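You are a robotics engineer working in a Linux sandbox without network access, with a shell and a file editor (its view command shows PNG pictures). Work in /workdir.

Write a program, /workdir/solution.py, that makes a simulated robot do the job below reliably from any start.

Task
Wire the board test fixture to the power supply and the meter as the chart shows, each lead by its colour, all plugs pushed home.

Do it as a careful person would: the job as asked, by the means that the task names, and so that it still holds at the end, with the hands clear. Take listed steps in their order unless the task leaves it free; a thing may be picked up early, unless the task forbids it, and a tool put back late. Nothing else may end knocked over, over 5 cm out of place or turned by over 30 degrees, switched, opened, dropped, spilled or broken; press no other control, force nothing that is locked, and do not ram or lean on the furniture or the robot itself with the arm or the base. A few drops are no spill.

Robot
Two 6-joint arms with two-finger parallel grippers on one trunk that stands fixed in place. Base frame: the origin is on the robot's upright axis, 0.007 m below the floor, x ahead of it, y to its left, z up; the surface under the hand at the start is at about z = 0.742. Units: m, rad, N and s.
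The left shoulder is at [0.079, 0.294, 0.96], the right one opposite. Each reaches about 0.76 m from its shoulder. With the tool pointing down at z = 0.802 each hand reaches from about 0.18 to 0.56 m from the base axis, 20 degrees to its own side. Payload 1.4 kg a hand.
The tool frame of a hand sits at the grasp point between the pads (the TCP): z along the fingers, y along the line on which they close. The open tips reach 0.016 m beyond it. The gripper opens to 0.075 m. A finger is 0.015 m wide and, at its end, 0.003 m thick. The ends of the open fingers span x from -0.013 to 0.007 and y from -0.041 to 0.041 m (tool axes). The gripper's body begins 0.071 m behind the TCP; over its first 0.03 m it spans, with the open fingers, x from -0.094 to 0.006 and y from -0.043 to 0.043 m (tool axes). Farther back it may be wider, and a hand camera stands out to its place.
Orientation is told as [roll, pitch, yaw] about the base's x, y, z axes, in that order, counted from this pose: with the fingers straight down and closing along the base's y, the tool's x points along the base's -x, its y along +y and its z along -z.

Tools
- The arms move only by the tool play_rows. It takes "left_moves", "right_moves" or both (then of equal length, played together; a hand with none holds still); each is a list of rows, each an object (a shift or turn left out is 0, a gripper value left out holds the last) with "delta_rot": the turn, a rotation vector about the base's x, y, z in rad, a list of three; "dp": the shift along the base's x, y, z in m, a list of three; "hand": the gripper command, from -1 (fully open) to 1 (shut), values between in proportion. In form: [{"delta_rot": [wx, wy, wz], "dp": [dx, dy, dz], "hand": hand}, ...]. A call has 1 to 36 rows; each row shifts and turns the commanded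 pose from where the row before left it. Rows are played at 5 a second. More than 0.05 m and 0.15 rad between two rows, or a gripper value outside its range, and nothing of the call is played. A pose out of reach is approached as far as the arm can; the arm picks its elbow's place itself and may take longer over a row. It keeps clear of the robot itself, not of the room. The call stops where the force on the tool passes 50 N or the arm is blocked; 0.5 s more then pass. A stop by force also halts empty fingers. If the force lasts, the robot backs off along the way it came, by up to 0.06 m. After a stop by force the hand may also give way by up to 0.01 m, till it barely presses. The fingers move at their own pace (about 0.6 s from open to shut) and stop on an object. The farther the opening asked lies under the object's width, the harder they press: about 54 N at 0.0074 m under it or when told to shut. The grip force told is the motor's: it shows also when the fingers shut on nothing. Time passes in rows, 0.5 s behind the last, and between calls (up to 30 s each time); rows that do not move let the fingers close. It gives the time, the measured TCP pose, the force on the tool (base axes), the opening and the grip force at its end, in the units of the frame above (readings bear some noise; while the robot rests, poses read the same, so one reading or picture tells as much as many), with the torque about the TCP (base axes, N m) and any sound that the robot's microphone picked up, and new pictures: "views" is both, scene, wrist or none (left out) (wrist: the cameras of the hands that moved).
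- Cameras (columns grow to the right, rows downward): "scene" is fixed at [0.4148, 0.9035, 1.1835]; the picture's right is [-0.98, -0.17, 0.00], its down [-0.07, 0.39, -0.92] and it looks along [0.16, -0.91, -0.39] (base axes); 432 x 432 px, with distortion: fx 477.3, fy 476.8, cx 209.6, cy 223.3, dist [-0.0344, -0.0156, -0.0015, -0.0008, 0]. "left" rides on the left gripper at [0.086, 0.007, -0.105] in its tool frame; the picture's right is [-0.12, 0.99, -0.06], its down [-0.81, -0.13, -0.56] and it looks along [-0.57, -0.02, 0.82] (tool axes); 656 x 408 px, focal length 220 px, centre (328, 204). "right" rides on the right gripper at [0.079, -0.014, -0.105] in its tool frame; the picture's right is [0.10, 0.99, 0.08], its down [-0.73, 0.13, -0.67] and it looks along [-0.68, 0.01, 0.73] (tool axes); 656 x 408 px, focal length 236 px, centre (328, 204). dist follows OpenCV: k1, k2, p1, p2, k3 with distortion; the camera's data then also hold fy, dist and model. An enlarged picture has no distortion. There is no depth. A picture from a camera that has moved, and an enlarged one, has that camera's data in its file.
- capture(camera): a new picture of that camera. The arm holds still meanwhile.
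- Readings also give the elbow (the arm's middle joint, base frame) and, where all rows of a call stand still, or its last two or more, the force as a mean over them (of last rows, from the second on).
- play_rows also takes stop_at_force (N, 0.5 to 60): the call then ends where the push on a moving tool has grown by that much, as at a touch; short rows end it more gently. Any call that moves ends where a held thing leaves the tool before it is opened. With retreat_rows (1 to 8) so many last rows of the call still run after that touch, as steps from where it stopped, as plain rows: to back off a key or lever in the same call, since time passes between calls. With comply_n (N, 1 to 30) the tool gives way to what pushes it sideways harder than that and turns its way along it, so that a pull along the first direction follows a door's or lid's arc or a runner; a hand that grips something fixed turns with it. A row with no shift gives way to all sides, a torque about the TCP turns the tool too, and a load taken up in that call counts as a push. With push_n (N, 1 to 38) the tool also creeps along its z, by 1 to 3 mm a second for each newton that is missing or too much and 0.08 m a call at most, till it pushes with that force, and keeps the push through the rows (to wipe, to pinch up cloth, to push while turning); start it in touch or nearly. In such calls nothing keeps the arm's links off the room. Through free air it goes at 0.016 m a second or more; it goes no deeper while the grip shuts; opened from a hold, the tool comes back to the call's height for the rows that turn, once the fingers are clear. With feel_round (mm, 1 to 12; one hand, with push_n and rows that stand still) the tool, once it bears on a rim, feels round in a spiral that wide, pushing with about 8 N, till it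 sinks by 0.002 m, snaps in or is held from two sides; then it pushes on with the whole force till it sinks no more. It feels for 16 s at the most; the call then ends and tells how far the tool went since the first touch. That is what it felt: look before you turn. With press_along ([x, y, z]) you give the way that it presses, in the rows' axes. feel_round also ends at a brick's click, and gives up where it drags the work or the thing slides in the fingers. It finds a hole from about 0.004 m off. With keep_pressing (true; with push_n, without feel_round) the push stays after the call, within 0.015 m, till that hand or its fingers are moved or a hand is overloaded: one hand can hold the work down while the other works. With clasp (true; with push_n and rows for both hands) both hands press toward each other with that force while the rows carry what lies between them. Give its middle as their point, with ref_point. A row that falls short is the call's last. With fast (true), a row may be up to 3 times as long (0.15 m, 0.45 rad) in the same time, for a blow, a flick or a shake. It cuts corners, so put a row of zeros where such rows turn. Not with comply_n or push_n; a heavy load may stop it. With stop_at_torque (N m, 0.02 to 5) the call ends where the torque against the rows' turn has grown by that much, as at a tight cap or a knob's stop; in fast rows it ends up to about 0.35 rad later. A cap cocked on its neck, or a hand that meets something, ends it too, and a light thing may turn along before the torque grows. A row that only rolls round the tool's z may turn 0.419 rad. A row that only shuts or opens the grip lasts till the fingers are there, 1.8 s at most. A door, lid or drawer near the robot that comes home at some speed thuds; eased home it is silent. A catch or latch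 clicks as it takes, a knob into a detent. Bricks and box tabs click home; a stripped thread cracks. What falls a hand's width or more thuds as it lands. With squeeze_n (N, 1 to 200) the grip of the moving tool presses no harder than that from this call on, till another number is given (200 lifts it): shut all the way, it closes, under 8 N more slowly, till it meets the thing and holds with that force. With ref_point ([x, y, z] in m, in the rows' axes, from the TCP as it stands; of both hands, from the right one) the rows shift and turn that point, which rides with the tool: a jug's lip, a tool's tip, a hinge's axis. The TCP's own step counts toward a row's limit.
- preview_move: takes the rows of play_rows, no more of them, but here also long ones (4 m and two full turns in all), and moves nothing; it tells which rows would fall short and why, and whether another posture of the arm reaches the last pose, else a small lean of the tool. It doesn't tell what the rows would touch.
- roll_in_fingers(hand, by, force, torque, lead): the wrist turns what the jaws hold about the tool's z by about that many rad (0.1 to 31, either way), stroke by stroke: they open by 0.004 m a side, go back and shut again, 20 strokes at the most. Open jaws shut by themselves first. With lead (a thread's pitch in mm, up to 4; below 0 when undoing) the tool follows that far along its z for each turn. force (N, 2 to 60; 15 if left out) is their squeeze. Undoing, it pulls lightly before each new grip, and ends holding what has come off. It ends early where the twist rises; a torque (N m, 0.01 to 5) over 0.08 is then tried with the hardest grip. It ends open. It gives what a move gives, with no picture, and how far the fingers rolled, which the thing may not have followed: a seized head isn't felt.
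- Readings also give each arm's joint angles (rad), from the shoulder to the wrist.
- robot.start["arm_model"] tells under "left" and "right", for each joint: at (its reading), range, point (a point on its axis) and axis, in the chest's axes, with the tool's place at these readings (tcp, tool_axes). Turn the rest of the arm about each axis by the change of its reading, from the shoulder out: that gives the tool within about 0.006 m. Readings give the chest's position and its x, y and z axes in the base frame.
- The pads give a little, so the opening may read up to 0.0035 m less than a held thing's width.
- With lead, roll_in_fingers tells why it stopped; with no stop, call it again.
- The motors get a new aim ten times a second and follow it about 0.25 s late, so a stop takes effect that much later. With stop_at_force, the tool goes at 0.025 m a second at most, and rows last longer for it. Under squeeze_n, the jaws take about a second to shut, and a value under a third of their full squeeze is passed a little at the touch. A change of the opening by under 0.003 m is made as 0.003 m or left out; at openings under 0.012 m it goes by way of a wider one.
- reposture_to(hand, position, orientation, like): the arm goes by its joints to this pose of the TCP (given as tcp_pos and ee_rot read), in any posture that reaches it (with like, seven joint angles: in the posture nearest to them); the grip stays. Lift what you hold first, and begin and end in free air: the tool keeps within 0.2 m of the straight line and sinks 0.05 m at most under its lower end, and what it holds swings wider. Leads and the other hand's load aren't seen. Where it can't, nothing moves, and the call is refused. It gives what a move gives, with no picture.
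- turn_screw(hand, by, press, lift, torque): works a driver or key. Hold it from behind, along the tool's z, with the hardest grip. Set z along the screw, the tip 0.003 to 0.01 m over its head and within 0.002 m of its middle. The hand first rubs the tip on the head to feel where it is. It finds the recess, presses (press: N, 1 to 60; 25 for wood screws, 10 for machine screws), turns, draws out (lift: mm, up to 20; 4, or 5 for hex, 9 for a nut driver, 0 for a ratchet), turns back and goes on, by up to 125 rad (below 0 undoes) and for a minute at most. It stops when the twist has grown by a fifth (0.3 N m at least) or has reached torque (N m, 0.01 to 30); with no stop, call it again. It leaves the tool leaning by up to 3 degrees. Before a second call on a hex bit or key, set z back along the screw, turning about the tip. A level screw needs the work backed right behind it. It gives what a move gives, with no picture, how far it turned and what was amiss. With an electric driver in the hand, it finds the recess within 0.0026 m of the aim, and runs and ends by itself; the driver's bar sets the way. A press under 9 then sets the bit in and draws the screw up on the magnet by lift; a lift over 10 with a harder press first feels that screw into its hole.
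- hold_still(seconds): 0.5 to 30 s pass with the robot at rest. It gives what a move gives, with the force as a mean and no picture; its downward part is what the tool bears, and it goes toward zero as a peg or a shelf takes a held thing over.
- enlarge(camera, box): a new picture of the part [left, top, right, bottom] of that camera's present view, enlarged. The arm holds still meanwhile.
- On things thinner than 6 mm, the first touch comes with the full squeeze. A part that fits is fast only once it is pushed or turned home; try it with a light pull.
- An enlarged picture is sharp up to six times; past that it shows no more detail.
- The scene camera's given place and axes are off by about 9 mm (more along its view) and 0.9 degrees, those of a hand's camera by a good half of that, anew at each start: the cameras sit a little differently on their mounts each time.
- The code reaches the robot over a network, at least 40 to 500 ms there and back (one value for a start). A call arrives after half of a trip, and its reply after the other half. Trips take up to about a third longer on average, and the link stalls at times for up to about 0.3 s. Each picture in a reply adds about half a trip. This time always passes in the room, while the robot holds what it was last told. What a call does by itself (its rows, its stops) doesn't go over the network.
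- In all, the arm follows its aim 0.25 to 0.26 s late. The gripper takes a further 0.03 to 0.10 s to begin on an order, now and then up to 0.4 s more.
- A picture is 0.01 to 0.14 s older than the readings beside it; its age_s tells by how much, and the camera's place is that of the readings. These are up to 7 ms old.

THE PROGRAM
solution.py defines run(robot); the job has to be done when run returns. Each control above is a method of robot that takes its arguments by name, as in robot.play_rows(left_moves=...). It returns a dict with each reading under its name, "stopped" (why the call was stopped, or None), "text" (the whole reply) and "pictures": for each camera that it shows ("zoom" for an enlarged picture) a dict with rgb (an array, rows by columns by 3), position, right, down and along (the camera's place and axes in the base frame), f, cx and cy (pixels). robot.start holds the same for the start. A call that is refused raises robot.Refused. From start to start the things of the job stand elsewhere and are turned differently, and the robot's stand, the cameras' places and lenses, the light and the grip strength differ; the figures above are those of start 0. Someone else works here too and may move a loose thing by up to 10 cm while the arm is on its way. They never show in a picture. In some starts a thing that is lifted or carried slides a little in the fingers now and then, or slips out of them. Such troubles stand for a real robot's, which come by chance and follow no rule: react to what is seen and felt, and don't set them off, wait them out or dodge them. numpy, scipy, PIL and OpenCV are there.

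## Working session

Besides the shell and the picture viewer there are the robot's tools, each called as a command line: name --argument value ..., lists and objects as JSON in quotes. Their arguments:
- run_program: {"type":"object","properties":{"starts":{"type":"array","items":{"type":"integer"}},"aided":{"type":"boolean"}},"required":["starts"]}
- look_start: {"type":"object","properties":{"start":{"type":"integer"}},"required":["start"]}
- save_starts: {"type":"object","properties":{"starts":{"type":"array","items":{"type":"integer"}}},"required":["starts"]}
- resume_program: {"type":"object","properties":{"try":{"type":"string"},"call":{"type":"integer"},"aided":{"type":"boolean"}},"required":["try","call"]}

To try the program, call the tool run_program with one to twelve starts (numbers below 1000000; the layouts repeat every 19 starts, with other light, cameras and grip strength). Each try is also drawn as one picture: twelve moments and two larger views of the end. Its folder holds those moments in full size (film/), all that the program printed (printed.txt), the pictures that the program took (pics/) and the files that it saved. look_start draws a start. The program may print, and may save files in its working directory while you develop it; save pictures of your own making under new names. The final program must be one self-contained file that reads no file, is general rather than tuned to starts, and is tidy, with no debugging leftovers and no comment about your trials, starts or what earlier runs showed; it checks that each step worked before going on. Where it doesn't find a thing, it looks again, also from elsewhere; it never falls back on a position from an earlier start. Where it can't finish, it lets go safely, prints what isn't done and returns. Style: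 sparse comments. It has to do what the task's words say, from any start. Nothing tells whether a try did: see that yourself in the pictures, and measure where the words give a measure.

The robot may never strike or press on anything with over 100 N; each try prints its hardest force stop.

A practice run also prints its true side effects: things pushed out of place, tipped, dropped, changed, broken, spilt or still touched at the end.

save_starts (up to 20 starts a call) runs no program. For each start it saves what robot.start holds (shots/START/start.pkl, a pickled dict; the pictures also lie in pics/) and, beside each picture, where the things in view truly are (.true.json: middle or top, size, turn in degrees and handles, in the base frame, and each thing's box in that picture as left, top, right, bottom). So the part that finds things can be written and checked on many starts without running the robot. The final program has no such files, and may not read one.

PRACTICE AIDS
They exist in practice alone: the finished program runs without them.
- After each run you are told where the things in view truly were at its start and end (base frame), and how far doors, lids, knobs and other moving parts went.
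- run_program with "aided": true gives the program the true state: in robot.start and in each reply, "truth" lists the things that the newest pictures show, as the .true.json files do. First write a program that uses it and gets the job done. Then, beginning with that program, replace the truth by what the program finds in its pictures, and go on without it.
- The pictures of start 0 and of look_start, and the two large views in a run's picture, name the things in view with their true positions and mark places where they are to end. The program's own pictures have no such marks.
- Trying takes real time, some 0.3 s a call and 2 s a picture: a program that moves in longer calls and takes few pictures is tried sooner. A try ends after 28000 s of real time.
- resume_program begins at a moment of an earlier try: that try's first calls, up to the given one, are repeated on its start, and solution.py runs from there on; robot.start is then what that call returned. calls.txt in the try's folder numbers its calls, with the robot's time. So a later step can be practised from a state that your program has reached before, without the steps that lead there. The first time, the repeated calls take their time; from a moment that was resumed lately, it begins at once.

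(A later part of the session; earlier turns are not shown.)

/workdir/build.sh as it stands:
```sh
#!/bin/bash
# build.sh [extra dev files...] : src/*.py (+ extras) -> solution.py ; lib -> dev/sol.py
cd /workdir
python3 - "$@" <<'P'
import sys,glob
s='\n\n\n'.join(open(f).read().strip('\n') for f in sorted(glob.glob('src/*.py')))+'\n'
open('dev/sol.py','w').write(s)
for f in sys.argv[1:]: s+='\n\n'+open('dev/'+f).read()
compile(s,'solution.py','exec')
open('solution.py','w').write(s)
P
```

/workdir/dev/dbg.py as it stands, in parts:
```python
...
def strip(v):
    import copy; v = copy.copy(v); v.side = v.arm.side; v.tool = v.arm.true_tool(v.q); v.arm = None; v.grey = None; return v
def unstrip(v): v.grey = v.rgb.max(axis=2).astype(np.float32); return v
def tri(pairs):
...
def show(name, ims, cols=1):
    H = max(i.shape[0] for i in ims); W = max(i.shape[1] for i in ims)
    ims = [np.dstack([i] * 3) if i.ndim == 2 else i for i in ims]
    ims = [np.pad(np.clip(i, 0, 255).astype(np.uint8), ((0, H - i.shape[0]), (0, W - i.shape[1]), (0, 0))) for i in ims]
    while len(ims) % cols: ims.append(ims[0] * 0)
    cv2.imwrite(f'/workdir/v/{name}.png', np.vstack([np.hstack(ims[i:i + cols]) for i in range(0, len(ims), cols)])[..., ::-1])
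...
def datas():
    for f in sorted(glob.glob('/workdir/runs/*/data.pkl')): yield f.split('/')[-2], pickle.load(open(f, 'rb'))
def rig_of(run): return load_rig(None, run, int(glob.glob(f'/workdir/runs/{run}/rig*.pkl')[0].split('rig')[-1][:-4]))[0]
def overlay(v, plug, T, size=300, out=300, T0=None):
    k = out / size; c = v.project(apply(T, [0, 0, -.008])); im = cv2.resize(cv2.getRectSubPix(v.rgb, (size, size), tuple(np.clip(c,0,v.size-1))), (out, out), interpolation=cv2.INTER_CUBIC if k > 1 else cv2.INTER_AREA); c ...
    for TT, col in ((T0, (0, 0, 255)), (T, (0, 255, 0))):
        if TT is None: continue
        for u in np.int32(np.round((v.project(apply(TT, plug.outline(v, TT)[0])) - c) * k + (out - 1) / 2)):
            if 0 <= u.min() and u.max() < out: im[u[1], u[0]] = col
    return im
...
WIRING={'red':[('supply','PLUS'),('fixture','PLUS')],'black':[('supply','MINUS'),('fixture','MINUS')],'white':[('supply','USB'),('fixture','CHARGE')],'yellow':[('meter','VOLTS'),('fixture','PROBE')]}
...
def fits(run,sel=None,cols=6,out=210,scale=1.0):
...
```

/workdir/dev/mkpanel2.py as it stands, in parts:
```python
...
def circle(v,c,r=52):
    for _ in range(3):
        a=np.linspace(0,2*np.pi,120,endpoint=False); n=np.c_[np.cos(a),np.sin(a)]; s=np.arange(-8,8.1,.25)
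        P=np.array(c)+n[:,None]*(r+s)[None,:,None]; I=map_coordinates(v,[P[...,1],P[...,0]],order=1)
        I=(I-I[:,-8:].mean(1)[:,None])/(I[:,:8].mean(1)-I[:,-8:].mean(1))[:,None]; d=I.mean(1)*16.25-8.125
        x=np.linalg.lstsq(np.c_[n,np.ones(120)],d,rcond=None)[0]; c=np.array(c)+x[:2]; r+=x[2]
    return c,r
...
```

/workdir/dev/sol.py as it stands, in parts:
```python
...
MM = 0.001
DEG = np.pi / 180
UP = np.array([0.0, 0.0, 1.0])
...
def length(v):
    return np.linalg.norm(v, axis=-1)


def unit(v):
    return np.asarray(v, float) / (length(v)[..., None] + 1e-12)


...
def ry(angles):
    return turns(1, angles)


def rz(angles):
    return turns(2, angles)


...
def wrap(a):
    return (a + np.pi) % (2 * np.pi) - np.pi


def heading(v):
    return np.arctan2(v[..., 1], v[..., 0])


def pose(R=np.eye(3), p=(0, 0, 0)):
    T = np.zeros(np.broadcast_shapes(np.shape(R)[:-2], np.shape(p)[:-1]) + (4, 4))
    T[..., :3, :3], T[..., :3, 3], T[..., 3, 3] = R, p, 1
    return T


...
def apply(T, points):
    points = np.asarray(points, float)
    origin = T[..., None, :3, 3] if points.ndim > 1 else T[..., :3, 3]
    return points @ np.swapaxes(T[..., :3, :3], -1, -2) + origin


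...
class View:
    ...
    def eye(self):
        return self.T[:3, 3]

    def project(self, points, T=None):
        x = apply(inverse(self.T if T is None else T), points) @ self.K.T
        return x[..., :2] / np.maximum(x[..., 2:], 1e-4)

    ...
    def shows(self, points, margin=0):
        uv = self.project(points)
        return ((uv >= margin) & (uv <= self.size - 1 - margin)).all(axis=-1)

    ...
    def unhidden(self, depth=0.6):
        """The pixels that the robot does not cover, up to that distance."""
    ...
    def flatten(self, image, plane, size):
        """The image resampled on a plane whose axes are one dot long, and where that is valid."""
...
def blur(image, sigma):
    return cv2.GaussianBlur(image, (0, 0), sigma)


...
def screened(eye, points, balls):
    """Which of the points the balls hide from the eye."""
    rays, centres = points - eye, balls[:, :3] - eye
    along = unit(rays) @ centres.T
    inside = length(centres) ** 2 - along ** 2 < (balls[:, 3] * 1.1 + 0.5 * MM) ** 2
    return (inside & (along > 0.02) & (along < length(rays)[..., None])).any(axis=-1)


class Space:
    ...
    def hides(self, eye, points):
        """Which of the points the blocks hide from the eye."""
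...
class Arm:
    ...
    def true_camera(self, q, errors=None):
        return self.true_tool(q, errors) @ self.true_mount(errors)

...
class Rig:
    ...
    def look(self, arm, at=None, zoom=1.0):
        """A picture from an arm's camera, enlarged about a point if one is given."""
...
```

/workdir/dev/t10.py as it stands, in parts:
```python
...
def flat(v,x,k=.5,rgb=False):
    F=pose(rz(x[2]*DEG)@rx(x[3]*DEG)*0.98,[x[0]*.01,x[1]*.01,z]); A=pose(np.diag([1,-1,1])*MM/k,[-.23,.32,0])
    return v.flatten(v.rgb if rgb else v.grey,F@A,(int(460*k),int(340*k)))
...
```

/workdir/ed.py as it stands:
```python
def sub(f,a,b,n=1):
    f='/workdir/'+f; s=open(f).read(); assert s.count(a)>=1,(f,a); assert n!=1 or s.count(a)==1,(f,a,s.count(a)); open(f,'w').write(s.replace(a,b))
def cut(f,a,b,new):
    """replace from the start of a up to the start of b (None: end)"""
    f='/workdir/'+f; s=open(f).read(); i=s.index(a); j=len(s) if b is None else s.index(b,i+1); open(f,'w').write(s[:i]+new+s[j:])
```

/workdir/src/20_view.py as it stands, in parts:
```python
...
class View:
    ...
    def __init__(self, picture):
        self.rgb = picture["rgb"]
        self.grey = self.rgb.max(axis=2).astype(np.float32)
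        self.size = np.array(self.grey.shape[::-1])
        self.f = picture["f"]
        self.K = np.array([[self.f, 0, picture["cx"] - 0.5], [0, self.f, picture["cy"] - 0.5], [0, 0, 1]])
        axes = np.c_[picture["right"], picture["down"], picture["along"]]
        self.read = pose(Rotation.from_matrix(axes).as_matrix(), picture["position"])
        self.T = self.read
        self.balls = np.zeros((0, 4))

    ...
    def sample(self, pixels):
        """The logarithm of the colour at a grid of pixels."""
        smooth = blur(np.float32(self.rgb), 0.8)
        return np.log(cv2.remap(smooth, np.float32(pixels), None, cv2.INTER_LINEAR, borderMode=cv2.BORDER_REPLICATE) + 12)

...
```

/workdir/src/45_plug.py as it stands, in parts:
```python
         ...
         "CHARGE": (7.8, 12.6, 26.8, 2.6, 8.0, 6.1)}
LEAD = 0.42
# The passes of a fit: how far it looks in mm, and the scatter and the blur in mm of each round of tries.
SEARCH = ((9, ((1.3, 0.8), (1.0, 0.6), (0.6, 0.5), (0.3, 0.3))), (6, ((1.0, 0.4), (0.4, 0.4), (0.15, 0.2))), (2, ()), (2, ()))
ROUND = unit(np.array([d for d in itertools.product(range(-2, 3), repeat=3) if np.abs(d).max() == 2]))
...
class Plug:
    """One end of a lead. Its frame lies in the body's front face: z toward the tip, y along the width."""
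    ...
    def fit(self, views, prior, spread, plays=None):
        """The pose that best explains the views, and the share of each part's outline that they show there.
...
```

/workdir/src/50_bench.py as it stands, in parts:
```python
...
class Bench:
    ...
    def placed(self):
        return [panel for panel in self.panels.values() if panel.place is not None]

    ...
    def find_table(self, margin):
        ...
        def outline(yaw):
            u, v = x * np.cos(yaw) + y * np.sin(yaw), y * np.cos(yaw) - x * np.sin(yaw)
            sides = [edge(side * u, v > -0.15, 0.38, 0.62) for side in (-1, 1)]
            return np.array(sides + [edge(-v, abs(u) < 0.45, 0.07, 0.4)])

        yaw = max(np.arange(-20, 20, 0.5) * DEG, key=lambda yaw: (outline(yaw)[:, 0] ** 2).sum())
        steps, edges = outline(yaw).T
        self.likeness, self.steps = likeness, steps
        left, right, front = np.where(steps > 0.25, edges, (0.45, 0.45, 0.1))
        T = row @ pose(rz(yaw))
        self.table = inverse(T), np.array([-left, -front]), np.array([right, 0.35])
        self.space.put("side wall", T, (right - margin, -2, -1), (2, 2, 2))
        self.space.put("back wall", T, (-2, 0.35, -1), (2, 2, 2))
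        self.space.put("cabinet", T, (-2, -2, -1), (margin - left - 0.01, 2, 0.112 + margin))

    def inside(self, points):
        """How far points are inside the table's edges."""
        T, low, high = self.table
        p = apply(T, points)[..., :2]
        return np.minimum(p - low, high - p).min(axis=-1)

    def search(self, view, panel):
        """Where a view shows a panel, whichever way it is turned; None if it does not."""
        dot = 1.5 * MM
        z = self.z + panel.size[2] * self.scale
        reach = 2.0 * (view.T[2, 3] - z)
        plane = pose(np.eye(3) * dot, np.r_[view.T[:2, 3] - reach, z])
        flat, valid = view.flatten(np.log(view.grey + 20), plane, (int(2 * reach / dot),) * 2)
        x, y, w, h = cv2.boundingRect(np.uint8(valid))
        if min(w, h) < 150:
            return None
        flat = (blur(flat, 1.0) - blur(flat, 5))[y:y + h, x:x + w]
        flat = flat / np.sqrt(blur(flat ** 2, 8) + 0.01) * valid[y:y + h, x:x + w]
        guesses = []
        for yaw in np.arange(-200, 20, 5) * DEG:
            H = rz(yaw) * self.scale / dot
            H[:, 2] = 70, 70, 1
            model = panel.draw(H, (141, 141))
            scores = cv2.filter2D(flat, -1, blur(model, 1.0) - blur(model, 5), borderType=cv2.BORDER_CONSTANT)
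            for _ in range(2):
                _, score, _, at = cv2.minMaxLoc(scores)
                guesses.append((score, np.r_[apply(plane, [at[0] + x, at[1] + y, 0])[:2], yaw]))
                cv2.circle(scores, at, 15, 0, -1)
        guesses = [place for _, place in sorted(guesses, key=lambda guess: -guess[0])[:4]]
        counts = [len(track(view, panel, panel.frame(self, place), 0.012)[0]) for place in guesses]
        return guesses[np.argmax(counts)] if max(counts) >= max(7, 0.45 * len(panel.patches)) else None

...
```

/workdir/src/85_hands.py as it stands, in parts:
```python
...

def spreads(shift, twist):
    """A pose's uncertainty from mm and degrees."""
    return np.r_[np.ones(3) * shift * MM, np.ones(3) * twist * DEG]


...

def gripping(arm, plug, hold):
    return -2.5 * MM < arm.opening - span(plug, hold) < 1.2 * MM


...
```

resume_program --try "022_start25" --call 77

```text
start 25: the program ran to its end; ended at 222 s after 17 calls; force stops 0; side effects: tr white lead b is still touched; tr white lead is still touched; picture: runs/023_start25/film.png
truly, at the start (base frame, m): red test lead middle [0.368, 0.333, 0.729]; red plug middle [0.237, 0.325, 0.732], turned 95.0 degrees; red plug middle [0.239, 0.348, 0.732], turned 88.0 degrees; black test lead middle [0.346, 0.228, 0.729]; black plug middle [0.214, 0.266, 0.732], turned 32.0 degrees; black plug middle [0.246, 0.251, 0.732], turned 60.0 degrees; white test lead middle [0.349, -0.354, 0.731]; white plug middle [0.26, -0.316, 0.731], turned 111.0 degrees; yellow test lead middle [0.426, -0.405, 0.73]; yellow plug middle [0.275, -0.385, 0.732], turned 32.0 degrees; yellow plug middle [0.373, -0.338, 0.732], turned 72.0 degrees; bench meter middle [0.363, -0.208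, 0.75], turned -82.0 degrees; bench power supply middle [0.379, 0.127, 0.754], turned -91.0 degrees; board test fixture middle [0.339, -0.053, 0.745], turned -88.0 degrees; wiring chart middle [0.668, 0.008, 0.866], turned -85.0 degrees
truly, at the end (base frame, m): red test lead middle [0.368, 0.333, 0.729]; red plug middle [0.237, 0.325, 0.732], turned 95.0 degrees; red plug middle [0.239, 0.348, 0.732], turned 88.0 degrees; black test lead middle [0.346, 0.228, 0.729]; black plug middle [0.214, 0.266, 0.732], turned 32.0 degrees; black plug middle [0.246, 0.251, 0.732], turned 60.0 degrees; white test lead middle [0.345, -0.21, 0.774]; white plug middle [0.311, -0.075, 0.772], turned -176.0 degrees; yellow test lead middle [0.417, -0.296, 0.732]; yellow plug middle [0.282, -0.33, 0.734], turned 97.0 degrees; yellow plug middle [0.337, -0.274, 0.732], turned 96.0 degrees; board test fixture middle [0.339, -0.053, 0.745], turned -88.0 degrees; bench meter middle [0.363, -0.208, 0.75], turned -82.0 degrees; bench power supply middle [0.379, 0.127, 0.754], turned -91.0 degrees; wiring chart middle [0.668, 0.008, 0.866], turned -85.0 degrees
  0 line white d [-0.2 -1.8  1.8] [-0.9 -0.2  1.6] q [0.66 0.51 0.64]
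(6, 0)
saved at 83
n 83 tip [ 0.9 -0.7 -3.7] [-1.7 -0.   1.7] F [-0.7  0.1 -0.7]  
  1 ins white d [-0.1  0.2  0.1] [ 0.   0.1 -0. ] q [0.46 0.41 0.77]
n 85 tip [-0.1  0.7 -1.6] [-0.4 -0.2 -0. ] F [ 0.2 -0.2 -0.3]  seen [ 0.3  0.5 -1.3] 6
  2 ins white d [-0.1  0.2  0.1] [ 0.   0.2 -0. ] q [0.42 0.47 0.65]
n 87 tip [ 0.2  0.2 -1.8] [-0.3 -0.2  0.1] F [ 0.7  0.5 -0.3]  seen [ 0.1  0.3 -1.6] 6
  3 ins white d [-0.1  0.1  0.1] [ 0.1  0.2 -0. ] q [0.38 0.47 0.65]
n 89 tip [0.  0.3 0.8] [-0.3 -0.2  0.1] F [1.6 2.2 1.3]  seen [0.1 0.3 0.9] 6
n 90 tip [0.3 0.1 2.3] [-0.1 -0.2  0. ] F [0.1 0.3 3.2]  
  4 ins white d [-0.1  0.2  0.1] [0.1 0.2 0. ] q [0.47 0.2  0.14]
n 92 tip [-0.3  0.2  4.5] [ 0.1 -0.3 -0.1] F [-0.1 -0.1  7.2]  seen [ 0.1 -0.4  4.1] 6
   # 93 ['heard: snap']
n 93 tip [ 0.5 -0.   7. ] [-0.2  0.1  0. ] F [ 1.8  1.3 11.8] heard: snap 
  5 ins white d [-0.1  0.1  0.1] [ 0.1  0.3 -0. ] q [0.51 0.3  0.05]
n 94 tip [ 0.5 -0.   7. ] [-0.2  0.1  0. ] F [ 1.8  1.3 11.8] heard: snap seen [ 0.1 -0.4  6.5] 7
```

```bash
cd /workdir/dev; python3 -c "
from dbg import *
fits('023_start25',sel=[0,3,5],cols=4,out=280)
a=cv2.imread('../v/a.png')[...,::-1]; vs=pickle.load(open('../runs/023_start25/fit000.pkl','rb'))[3]
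show('a',[a,cv2.resize(np.hstack([v.rgb[::-1,::-1] for v in vs]),(1120,348))])"
```

```text
(no output)
```

View /workdir/v/a.png

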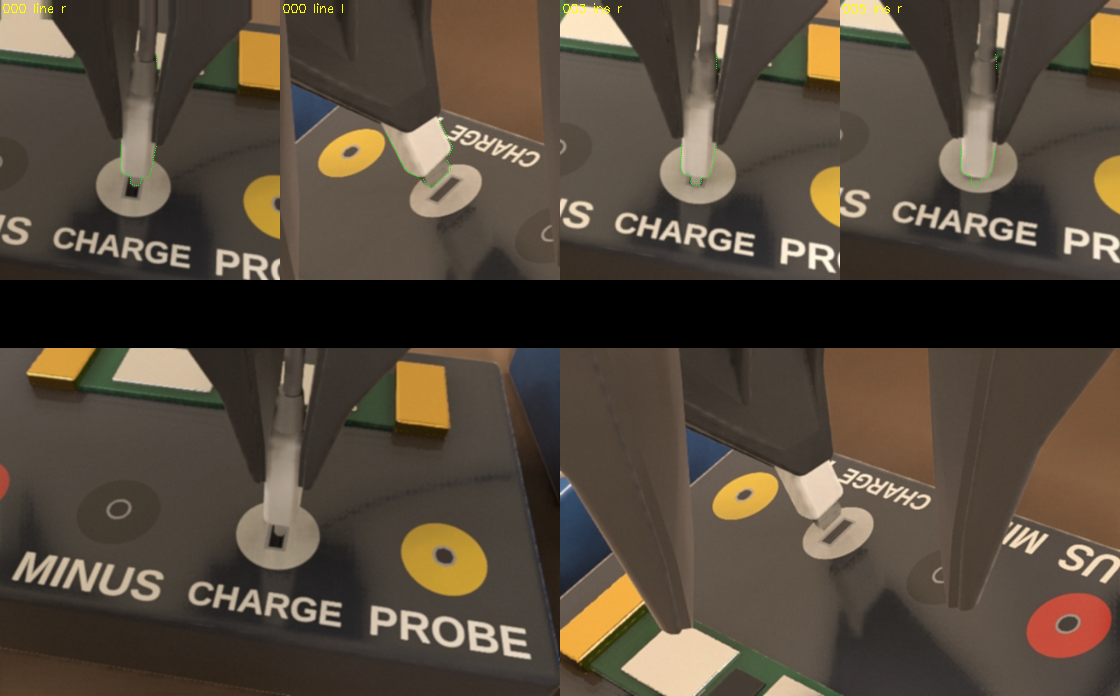

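```bash
cd /workdir; cat > src/75_find.py <<'P'
# ---------------------------------------------------------------- finding plugs

def spreads(shift, twist):
    """A pose's uncertainty from mm and degrees."""
    return np.r_[np.ones(3) * shift * MM, np.ones(3) * twist * DEG]


def close_up(rig, arm, T):
    middle = apply(T, [0, 0, -0.01])
    return rig.look(arm, middle, length(middle - arm.true_camera(arm.q)[:3, 3]) / 0.045)


def colour_maps(bench, view, centre, reach):
    """The table round a point as seen from above: its points, which are seen, and how much each shows of each colour."""
    steps = np.arange(-reach, reach, MM)
    points = np.dstack(np.meshgrid(centre[0] + steps, centre[1] + steps, bench.z + 4 * MM))
    plane, size = pose(np.eye(3) * MM, points[0, 0]), (len(steps),) * 2
    rgb, valid = view.flatten(blur(view.rgb, 0.6), plane, size)
    valid &= (view.flatten(view.unhidden(), plane, size)[0] > 0) & (bench.inside(points) > -0.02)
    bare = valid & (bench.inside(points) > 0) & ~bench.space.hides(view.eye, points)
    usual = np.median(rgb[bare] if bare.sum() > 100 else rgb.reshape(-1, 3), axis=0)
    table = cv2.medianBlur(np.uint8(np.where(bare[..., None], rgb, usual)), 61)
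    r, g, b = np.moveaxis(np.log((np.float32(rgb) + 8) / (np.float32(table) + 8)), -1, 0)

    def ramp(x, low, high):
        return np.clip((x - low) / (high - low), 0, 1) * valid

    return points, valid, {
        "red": ramp(r - g, 0.15, 0.45),
        "yellow": ramp(g - b, 0.12, 0.4) * ramp(g - r, -0.35, -0.2),
        "white": ramp(b - r, 0.05, 0.2) * ramp(b, 0.1, 0.4),
        "black": ramp(b - r, 0.03, 0.18) * ramp(-r, 0.25, 0.55),
    }


def likely_plugs(bench, view, centre, colour):
    """Poses at which the view seems to show a plug of that colour, the likeliest first."""
    points, valid, maps = colour_maps(bench, view, centre, 0.3)
    x, y = np.meshgrid(*[np.arange(-32, 33)] * 2)
    angles, scores = np.arange(0, 360, 7.5) * DEG, []
    for angle in angles:
        u, v = x * np.cos(angle) + y * np.sin(angle), abs(y * np.cos(angle) - x * np.sin(angle))
        zones = ((1.0, (abs(u) < 13) & (v < 5)), (0.25, (abs(u + 20) < 6) & (v < 1.5)),
                 (-0.5, (abs(u) < 13) & (abs(v - 12) < 2)), (-0.4, (abs(u + 20) < 4) & (abs(v - 6.5) < 2)),
                 (-0.15, (abs(u - 18) < 3) & (v < 6)), (-0.3, (abs(u - 27) < 3) & (v < 6)))
        scores.append(cv2.filter2D(maps[colour], -1, sum(weight * zone / zone.sum() for weight, zone in zones)))
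    best = np.max(scores, axis=0) * (unit(view.eye - points)[..., 2] > 0.45) * (bench.inside(points) > -0.01)
    best -= 0.15 * bench.space.hides(view.eye, points)
    found = []
    while best.max() > 0.55 and len(found) < 5:
        column, row = cv2.minMaxLoc(best)[3]
        angle = angles[np.argmax([score[row, column] for score in scores])]
        ray = points[row, column] + np.outer(np.arange(0, 0.15, MM), unit(view.eye - points[row, column]))
        place = ray[np.flatnonzero(ray[:, 2] < bench.ground(ray) + 5 * MM)[-1]]
        found.append(pose(rz(angle) @ ry(np.pi / 2) @ rz(np.pi), place) @ pose(p=(0, 0, 13 * MM)))
        found[-1][3, 0] = best.max()
        cv2.circle(best, (column, row), 11, 0, -1)
    return found
P
python3 - <<'P'
from ed import *
sub('src/50_bench.py','''    def search(self''','''    def ground(self, points):
        """The height of the table or the instrument under points."""
        z = np.full(np.shape(points)[:-1], self.z)
        for panel in self.placed():
            frame = panel.frame(self)
            z[(abs(apply(np.linalg.inv(frame), points)[..., :2]) < panel.size[:2] / 2).all(axis=-1)] = frame[2, 3]
        return z

    def search(self''')
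cut('src/85_hands.py','def spreads','def gripping','')
P
./build.sh; cd dev; cat > t15.py <<'P'
from dbg import *
R=pickle.load(open('/tmp/fits.pkl','rb')); hit=[];fa=[];miss=[];ims=[]; t0=time.time(); k=0
for n,D in datas():
    b=rig_of(n).bench
    for v in D['survey'][:4]+D['tiles']:
        unstrip(v); c=apply(b.row(),[-.3 if v.side=='left' else .3,0,0])
        for col in (('red','black') if v.side=='left' else ('white','yellow')):
            F=likely_plugs(b,v,c,col); k+=1; used=set()
            for nn,pl,T,_,_ in R:
                if nn!=n or pl.colour!=col: continue
                P=apply(T,[[0,0,z] for z in(-.04,-.026,-.013,0,.01)]); d=[length(apply(f,[0,0,-.013])-P[2]) for f in F]; used|={i for i,x in enumerate(d) if x<.02}
                if not(v.shows(P,3).all() and not screened(v.eye,P,v.balls).any() and not b.space.hides(v.eye,P).any() and unit(v.eye-P[2])[2]>.5): continue
                if F and min(d)<.012:
                    i=np.argmin(d); hit.append((F[i][3,0],i,d[i]*1e3,abs(wrap(2*(heading(F[i][:3,2])-heading(T[:3,2]))))/2/DEG,F[i][:3,2]@T[:3,2]<0))
                else: miss.append((n,col)); ims.append(cv2.resize(cv2.getRectSubPix(v.rgb,(80,80),tuple(v.project(P[2]))),(160,160)))
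            fa+=[F[i][3,0] for i in range(len(F)) if i not in used]
print(k,(time.time()-t0)/k,len(hit),miss); print(np.percentile(np.array(hit,float),[0,5,50,95,100],axis=0)); print(len(fa),np.percentile(fa,[50,90,100]))
if ims: show('a',ims,8)
P
python3 t15.py
```

```text
212 2.4230252020763903 195 [('020_start35', 'black'), ('020_start35', 'black'), ('020_start35', 'black'), ('021_start22', 'black'), ('021_start22', 'yellow'), ('021_start25', 'black'), ('021_start30', 'black'), ('021_start36', 'black'), ('021_start36', 'white'), ('021_start36', 'white')]
[[ 0.8149  0.      0.2571  0.0977  0.    ]
 [ 0.9648  0.      1.0662  0.2448  0.    ]
 [ 1.2078  0.      3.008   1.9163  0.    ]
 [ 1.246   2.3     5.4484  7.0478  0.    ]
 [ 1.25    4.      8.3166 35.5881  1.    ]]
610 [0.8853 1.0462 1.1966]
```

View /workdir/v/a.png

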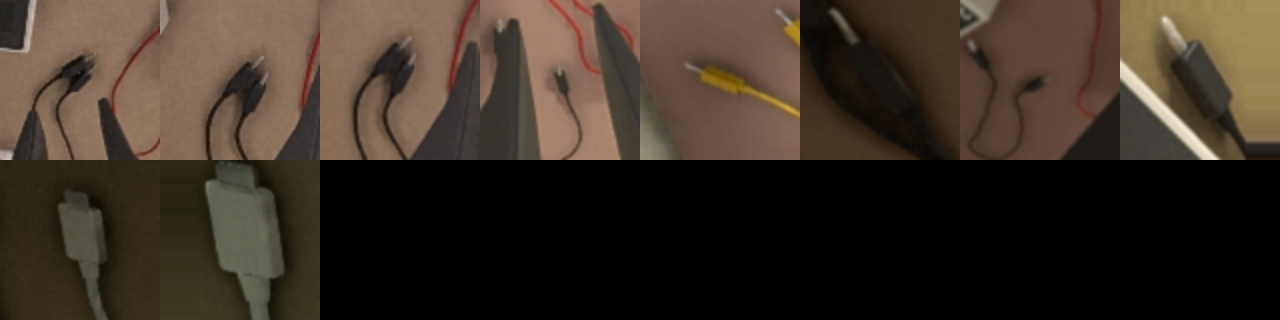

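```bash
cd /workdir; python3 - <<'P'
from ed import *
sub('src/50_bench.py',"(0.45, 0.45, 0.1))","(0.48, 0.48, 0.2))")
cut('src/75_find.py','def colour_maps',None,'''def colour_maps(bench, view, centre, reach, dot):
    """The table round a point from above: its points, where it lies open to the view, and each lead's colour on it."""
    steps = np.arange(-reach, reach, dot)
    points = np.dstack(np.meshgrid(centre[0] + steps, centre[1] + steps, bench.z + 4 * MM))
    plane, size = pose(np.eye(3) * dot, points[0, 0]), (len(steps),) * 2
    rgb, valid = view.flatten(blur(view.rgb, 0.6), plane, size)
    valid &= (view.flatten(view.unhidden(), plane, size)[0] > 0) & (bench.inside(points) > -0.025)
    hidden = cv2.resize(np.float32(bench.space.hides(view.eye, points[1::3, 1::3])), size) > 0.3
    bare = valid & ~hidden & (bench.inside(points) > 0)
    usual = np.median(rgb[bare] if bare.sum() > 100 else rgb.reshape(-1, 3), axis=0)
    table = cv2.medianBlur(np.uint8(np.where(bare[..., None], rgb, usual)), 2 * int(0.03 / dot) + 1)
    r, g, b = np.moveaxis(np.log((np.float32(rgb) + 8) / (np.float32(table) + 8)), -1, 0)

    def ramp(x, low, high):
        return np.clip((x - low) / (high - low), 0, 1) * valid

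    return points, bare, {
        "red": ramp(r - g, 0.2, 0.5),
        "yellow": ramp(g - b, 0.15, 0.45) * ramp(g - r, -0.35, -0.2),
        "white": ramp(b - r, 0.08, 0.25) * ramp(b, 0.15, 0.5),
        "black": ramp(b - r, 0.08, 0.28) * ramp(-r, 0.25, 0.6),
    }


def likely_plugs(bench, view, centre, colour):
    """Poses at which the view seems to show a plug of that colour."""
    points, bare, maps = colour_maps(bench, view, centre, 0.3, 1.5 * MM)
    x, y = np.meshgrid(*[np.arange(-21, 22) * 1.5] * 2)
    angles, scores = np.arange(0, 360, 10) * DEG, []
    for angle in angles:
        u, v = x * np.cos(angle) + y * np.sin(angle), abs(y * np.cos(angle) - x * np.sin(angle))
        zones = ((1.0, (abs(u) < 13) & (v < 5)), (0.25, (abs(u + 20) < 6) & (v < 1.5)),
                 (-0.5, (abs(u) < 13) & (abs(v - 11) < 2)), (-0.4, (abs(u + 20) < 4) & (abs(v - 6.5) < 2)),
                 (-0.15, (abs(u - 18) < 3) & (v < 6)), (-0.3, (abs(u - 27) < 3) & (v < 6)))
        scores.append(cv2.filter2D(maps[colour], -1, sum(weight * zone / zone.sum() for weight, zone in zones)))
    best = np.max(scores, axis=0) * (unit(view.eye - points)[..., 2] > 0.4) - 0.25 * ~bare
    found = []
    while best.max() > 0.5 and len(found) < 10:
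        column, row = cv2.minMaxLoc(best)[3]
        angle = angles[np.argmax([score[row, column] for score in scores])]
        ray = points[row, column] + np.outer(np.arange(0, 0.15, MM), unit(view.eye - points[row, column]))
        place = ray[np.flatnonzero(ray[:, 2] < bench.ground(ray) + 5 * MM)[-1]]
        found.append(lying(place, angle))
        cv2.circle(best, (column, row), 6, 0, -1)
    return found


def lying(middle, yaw):
    """The pose of a plug that lies flat."""
    return pose(rz(yaw) @ ry(np.pi / 2) @ rz(np.pi), middle) @ pose(p=-MIDDLE)


def turned(T, R):
    """A plug's pose, turned about the middle of its body."""
    return T @ pose(R, MIDDLE) @ pose(p=-MIDDLE)


def credit(shown):
    return shown @ [0.65, 0.2, 0.15]
''')
sub('src/45_plug.py',"LEAD = 0.42\n","LEAD = 0.42\nMIDDLE = -13 * MM * UP\n")
sub('src/20_view.py','''        smooth = blur(np.float32(self.rgb), 0.8)
        return np.log(cv2.remap(smooth,''','''        return np.log(cv2.remap(self.smooth,''')
sub('src/20_view.py',"        self.size = ","        self.smooth = blur(np.float32(self.rgb), 0.7)\n        self.size = ")
sub('dev/dbg.py',"v.grey = None;","v.grey = v.smooth = None;")
sub('dev/dbg.py',"def unstrip(v): ","def unstrip(v): v.smooth = blur(np.float32(v.rgb), .7); ")
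sub('dev/t15.py',"b=rig_of(n).bench","b=rig_of(n).bench; b.table[1][1]=min(b.table[1][1],-.18)")
sub('dev/t15.py',"; k+=1; used=set()","""; k+=1; used=set()
            for i,f in enumerate(F):
                T,q=max((Plug(col,s,b.scale).fit([v],f,spreads(np.array([1,3,3]),np.array([8,2,4]))) for s in WIRING[col][:1+(col=='white')]),key=lambda x:credit(x[1])); T[3,0]=credit(q); F[i]=T
            F.sort(key=lambda f:-f[3,0])""")
sub('dev/t15.py',"fa+=[F[i][3,0] for i in range(len(F)) if i not in used]","fa+=[(F[i][3,0],overlay(v,Plug(col,WIRING[col][0],1),pose(F[i][:3,:3],F[i][:3,3]),80,160)) for i in range(len(F)) if i not in used]")
sub('dev/t15.py',"print(len(fa),np.percentile(fa,[50,90,100]))","fa.sort(key=lambda x:-x[0]); print(len(fa),np.array([f[0] for f in fa[:200:10]])); ims+=[f[1] for f in fa[:48:2]]")
P
./build.sh; cd dev; python3 t15.py
```

```text
212 0.8260370088073442 197 [('020_start35', 'black'), ('020_start35', 'black'), ('020_start35', 'black'), ('021_start22', 'black'), ('021_start30', 'black'), ('021_start30', 'black'), ('021_start33', 'black'), ('021_start36', 'black')]
[[ 0.4233  0.      0.3662  0.0169  0.    ]
 [ 0.5738  0.      1.2409  0.0551  0.    ]
 [ 0.8106  1.      2.9934  0.7874  0.    ]
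 [ 0.8991  4.      4.7891  2.6519  1.    ]
 [ 0.9279  7.      9.4903 21.9451  1.    ]]
1276 [0.7481 0.6728 0.6606 0.6431 0.6316 0.6163 0.6003 0.5921 0.5853 0.5773 0.5732 0.5691 0.5624 0.5546 0.5487 0.5458 0.5408 0.5328 0.5289 0.5244]
```

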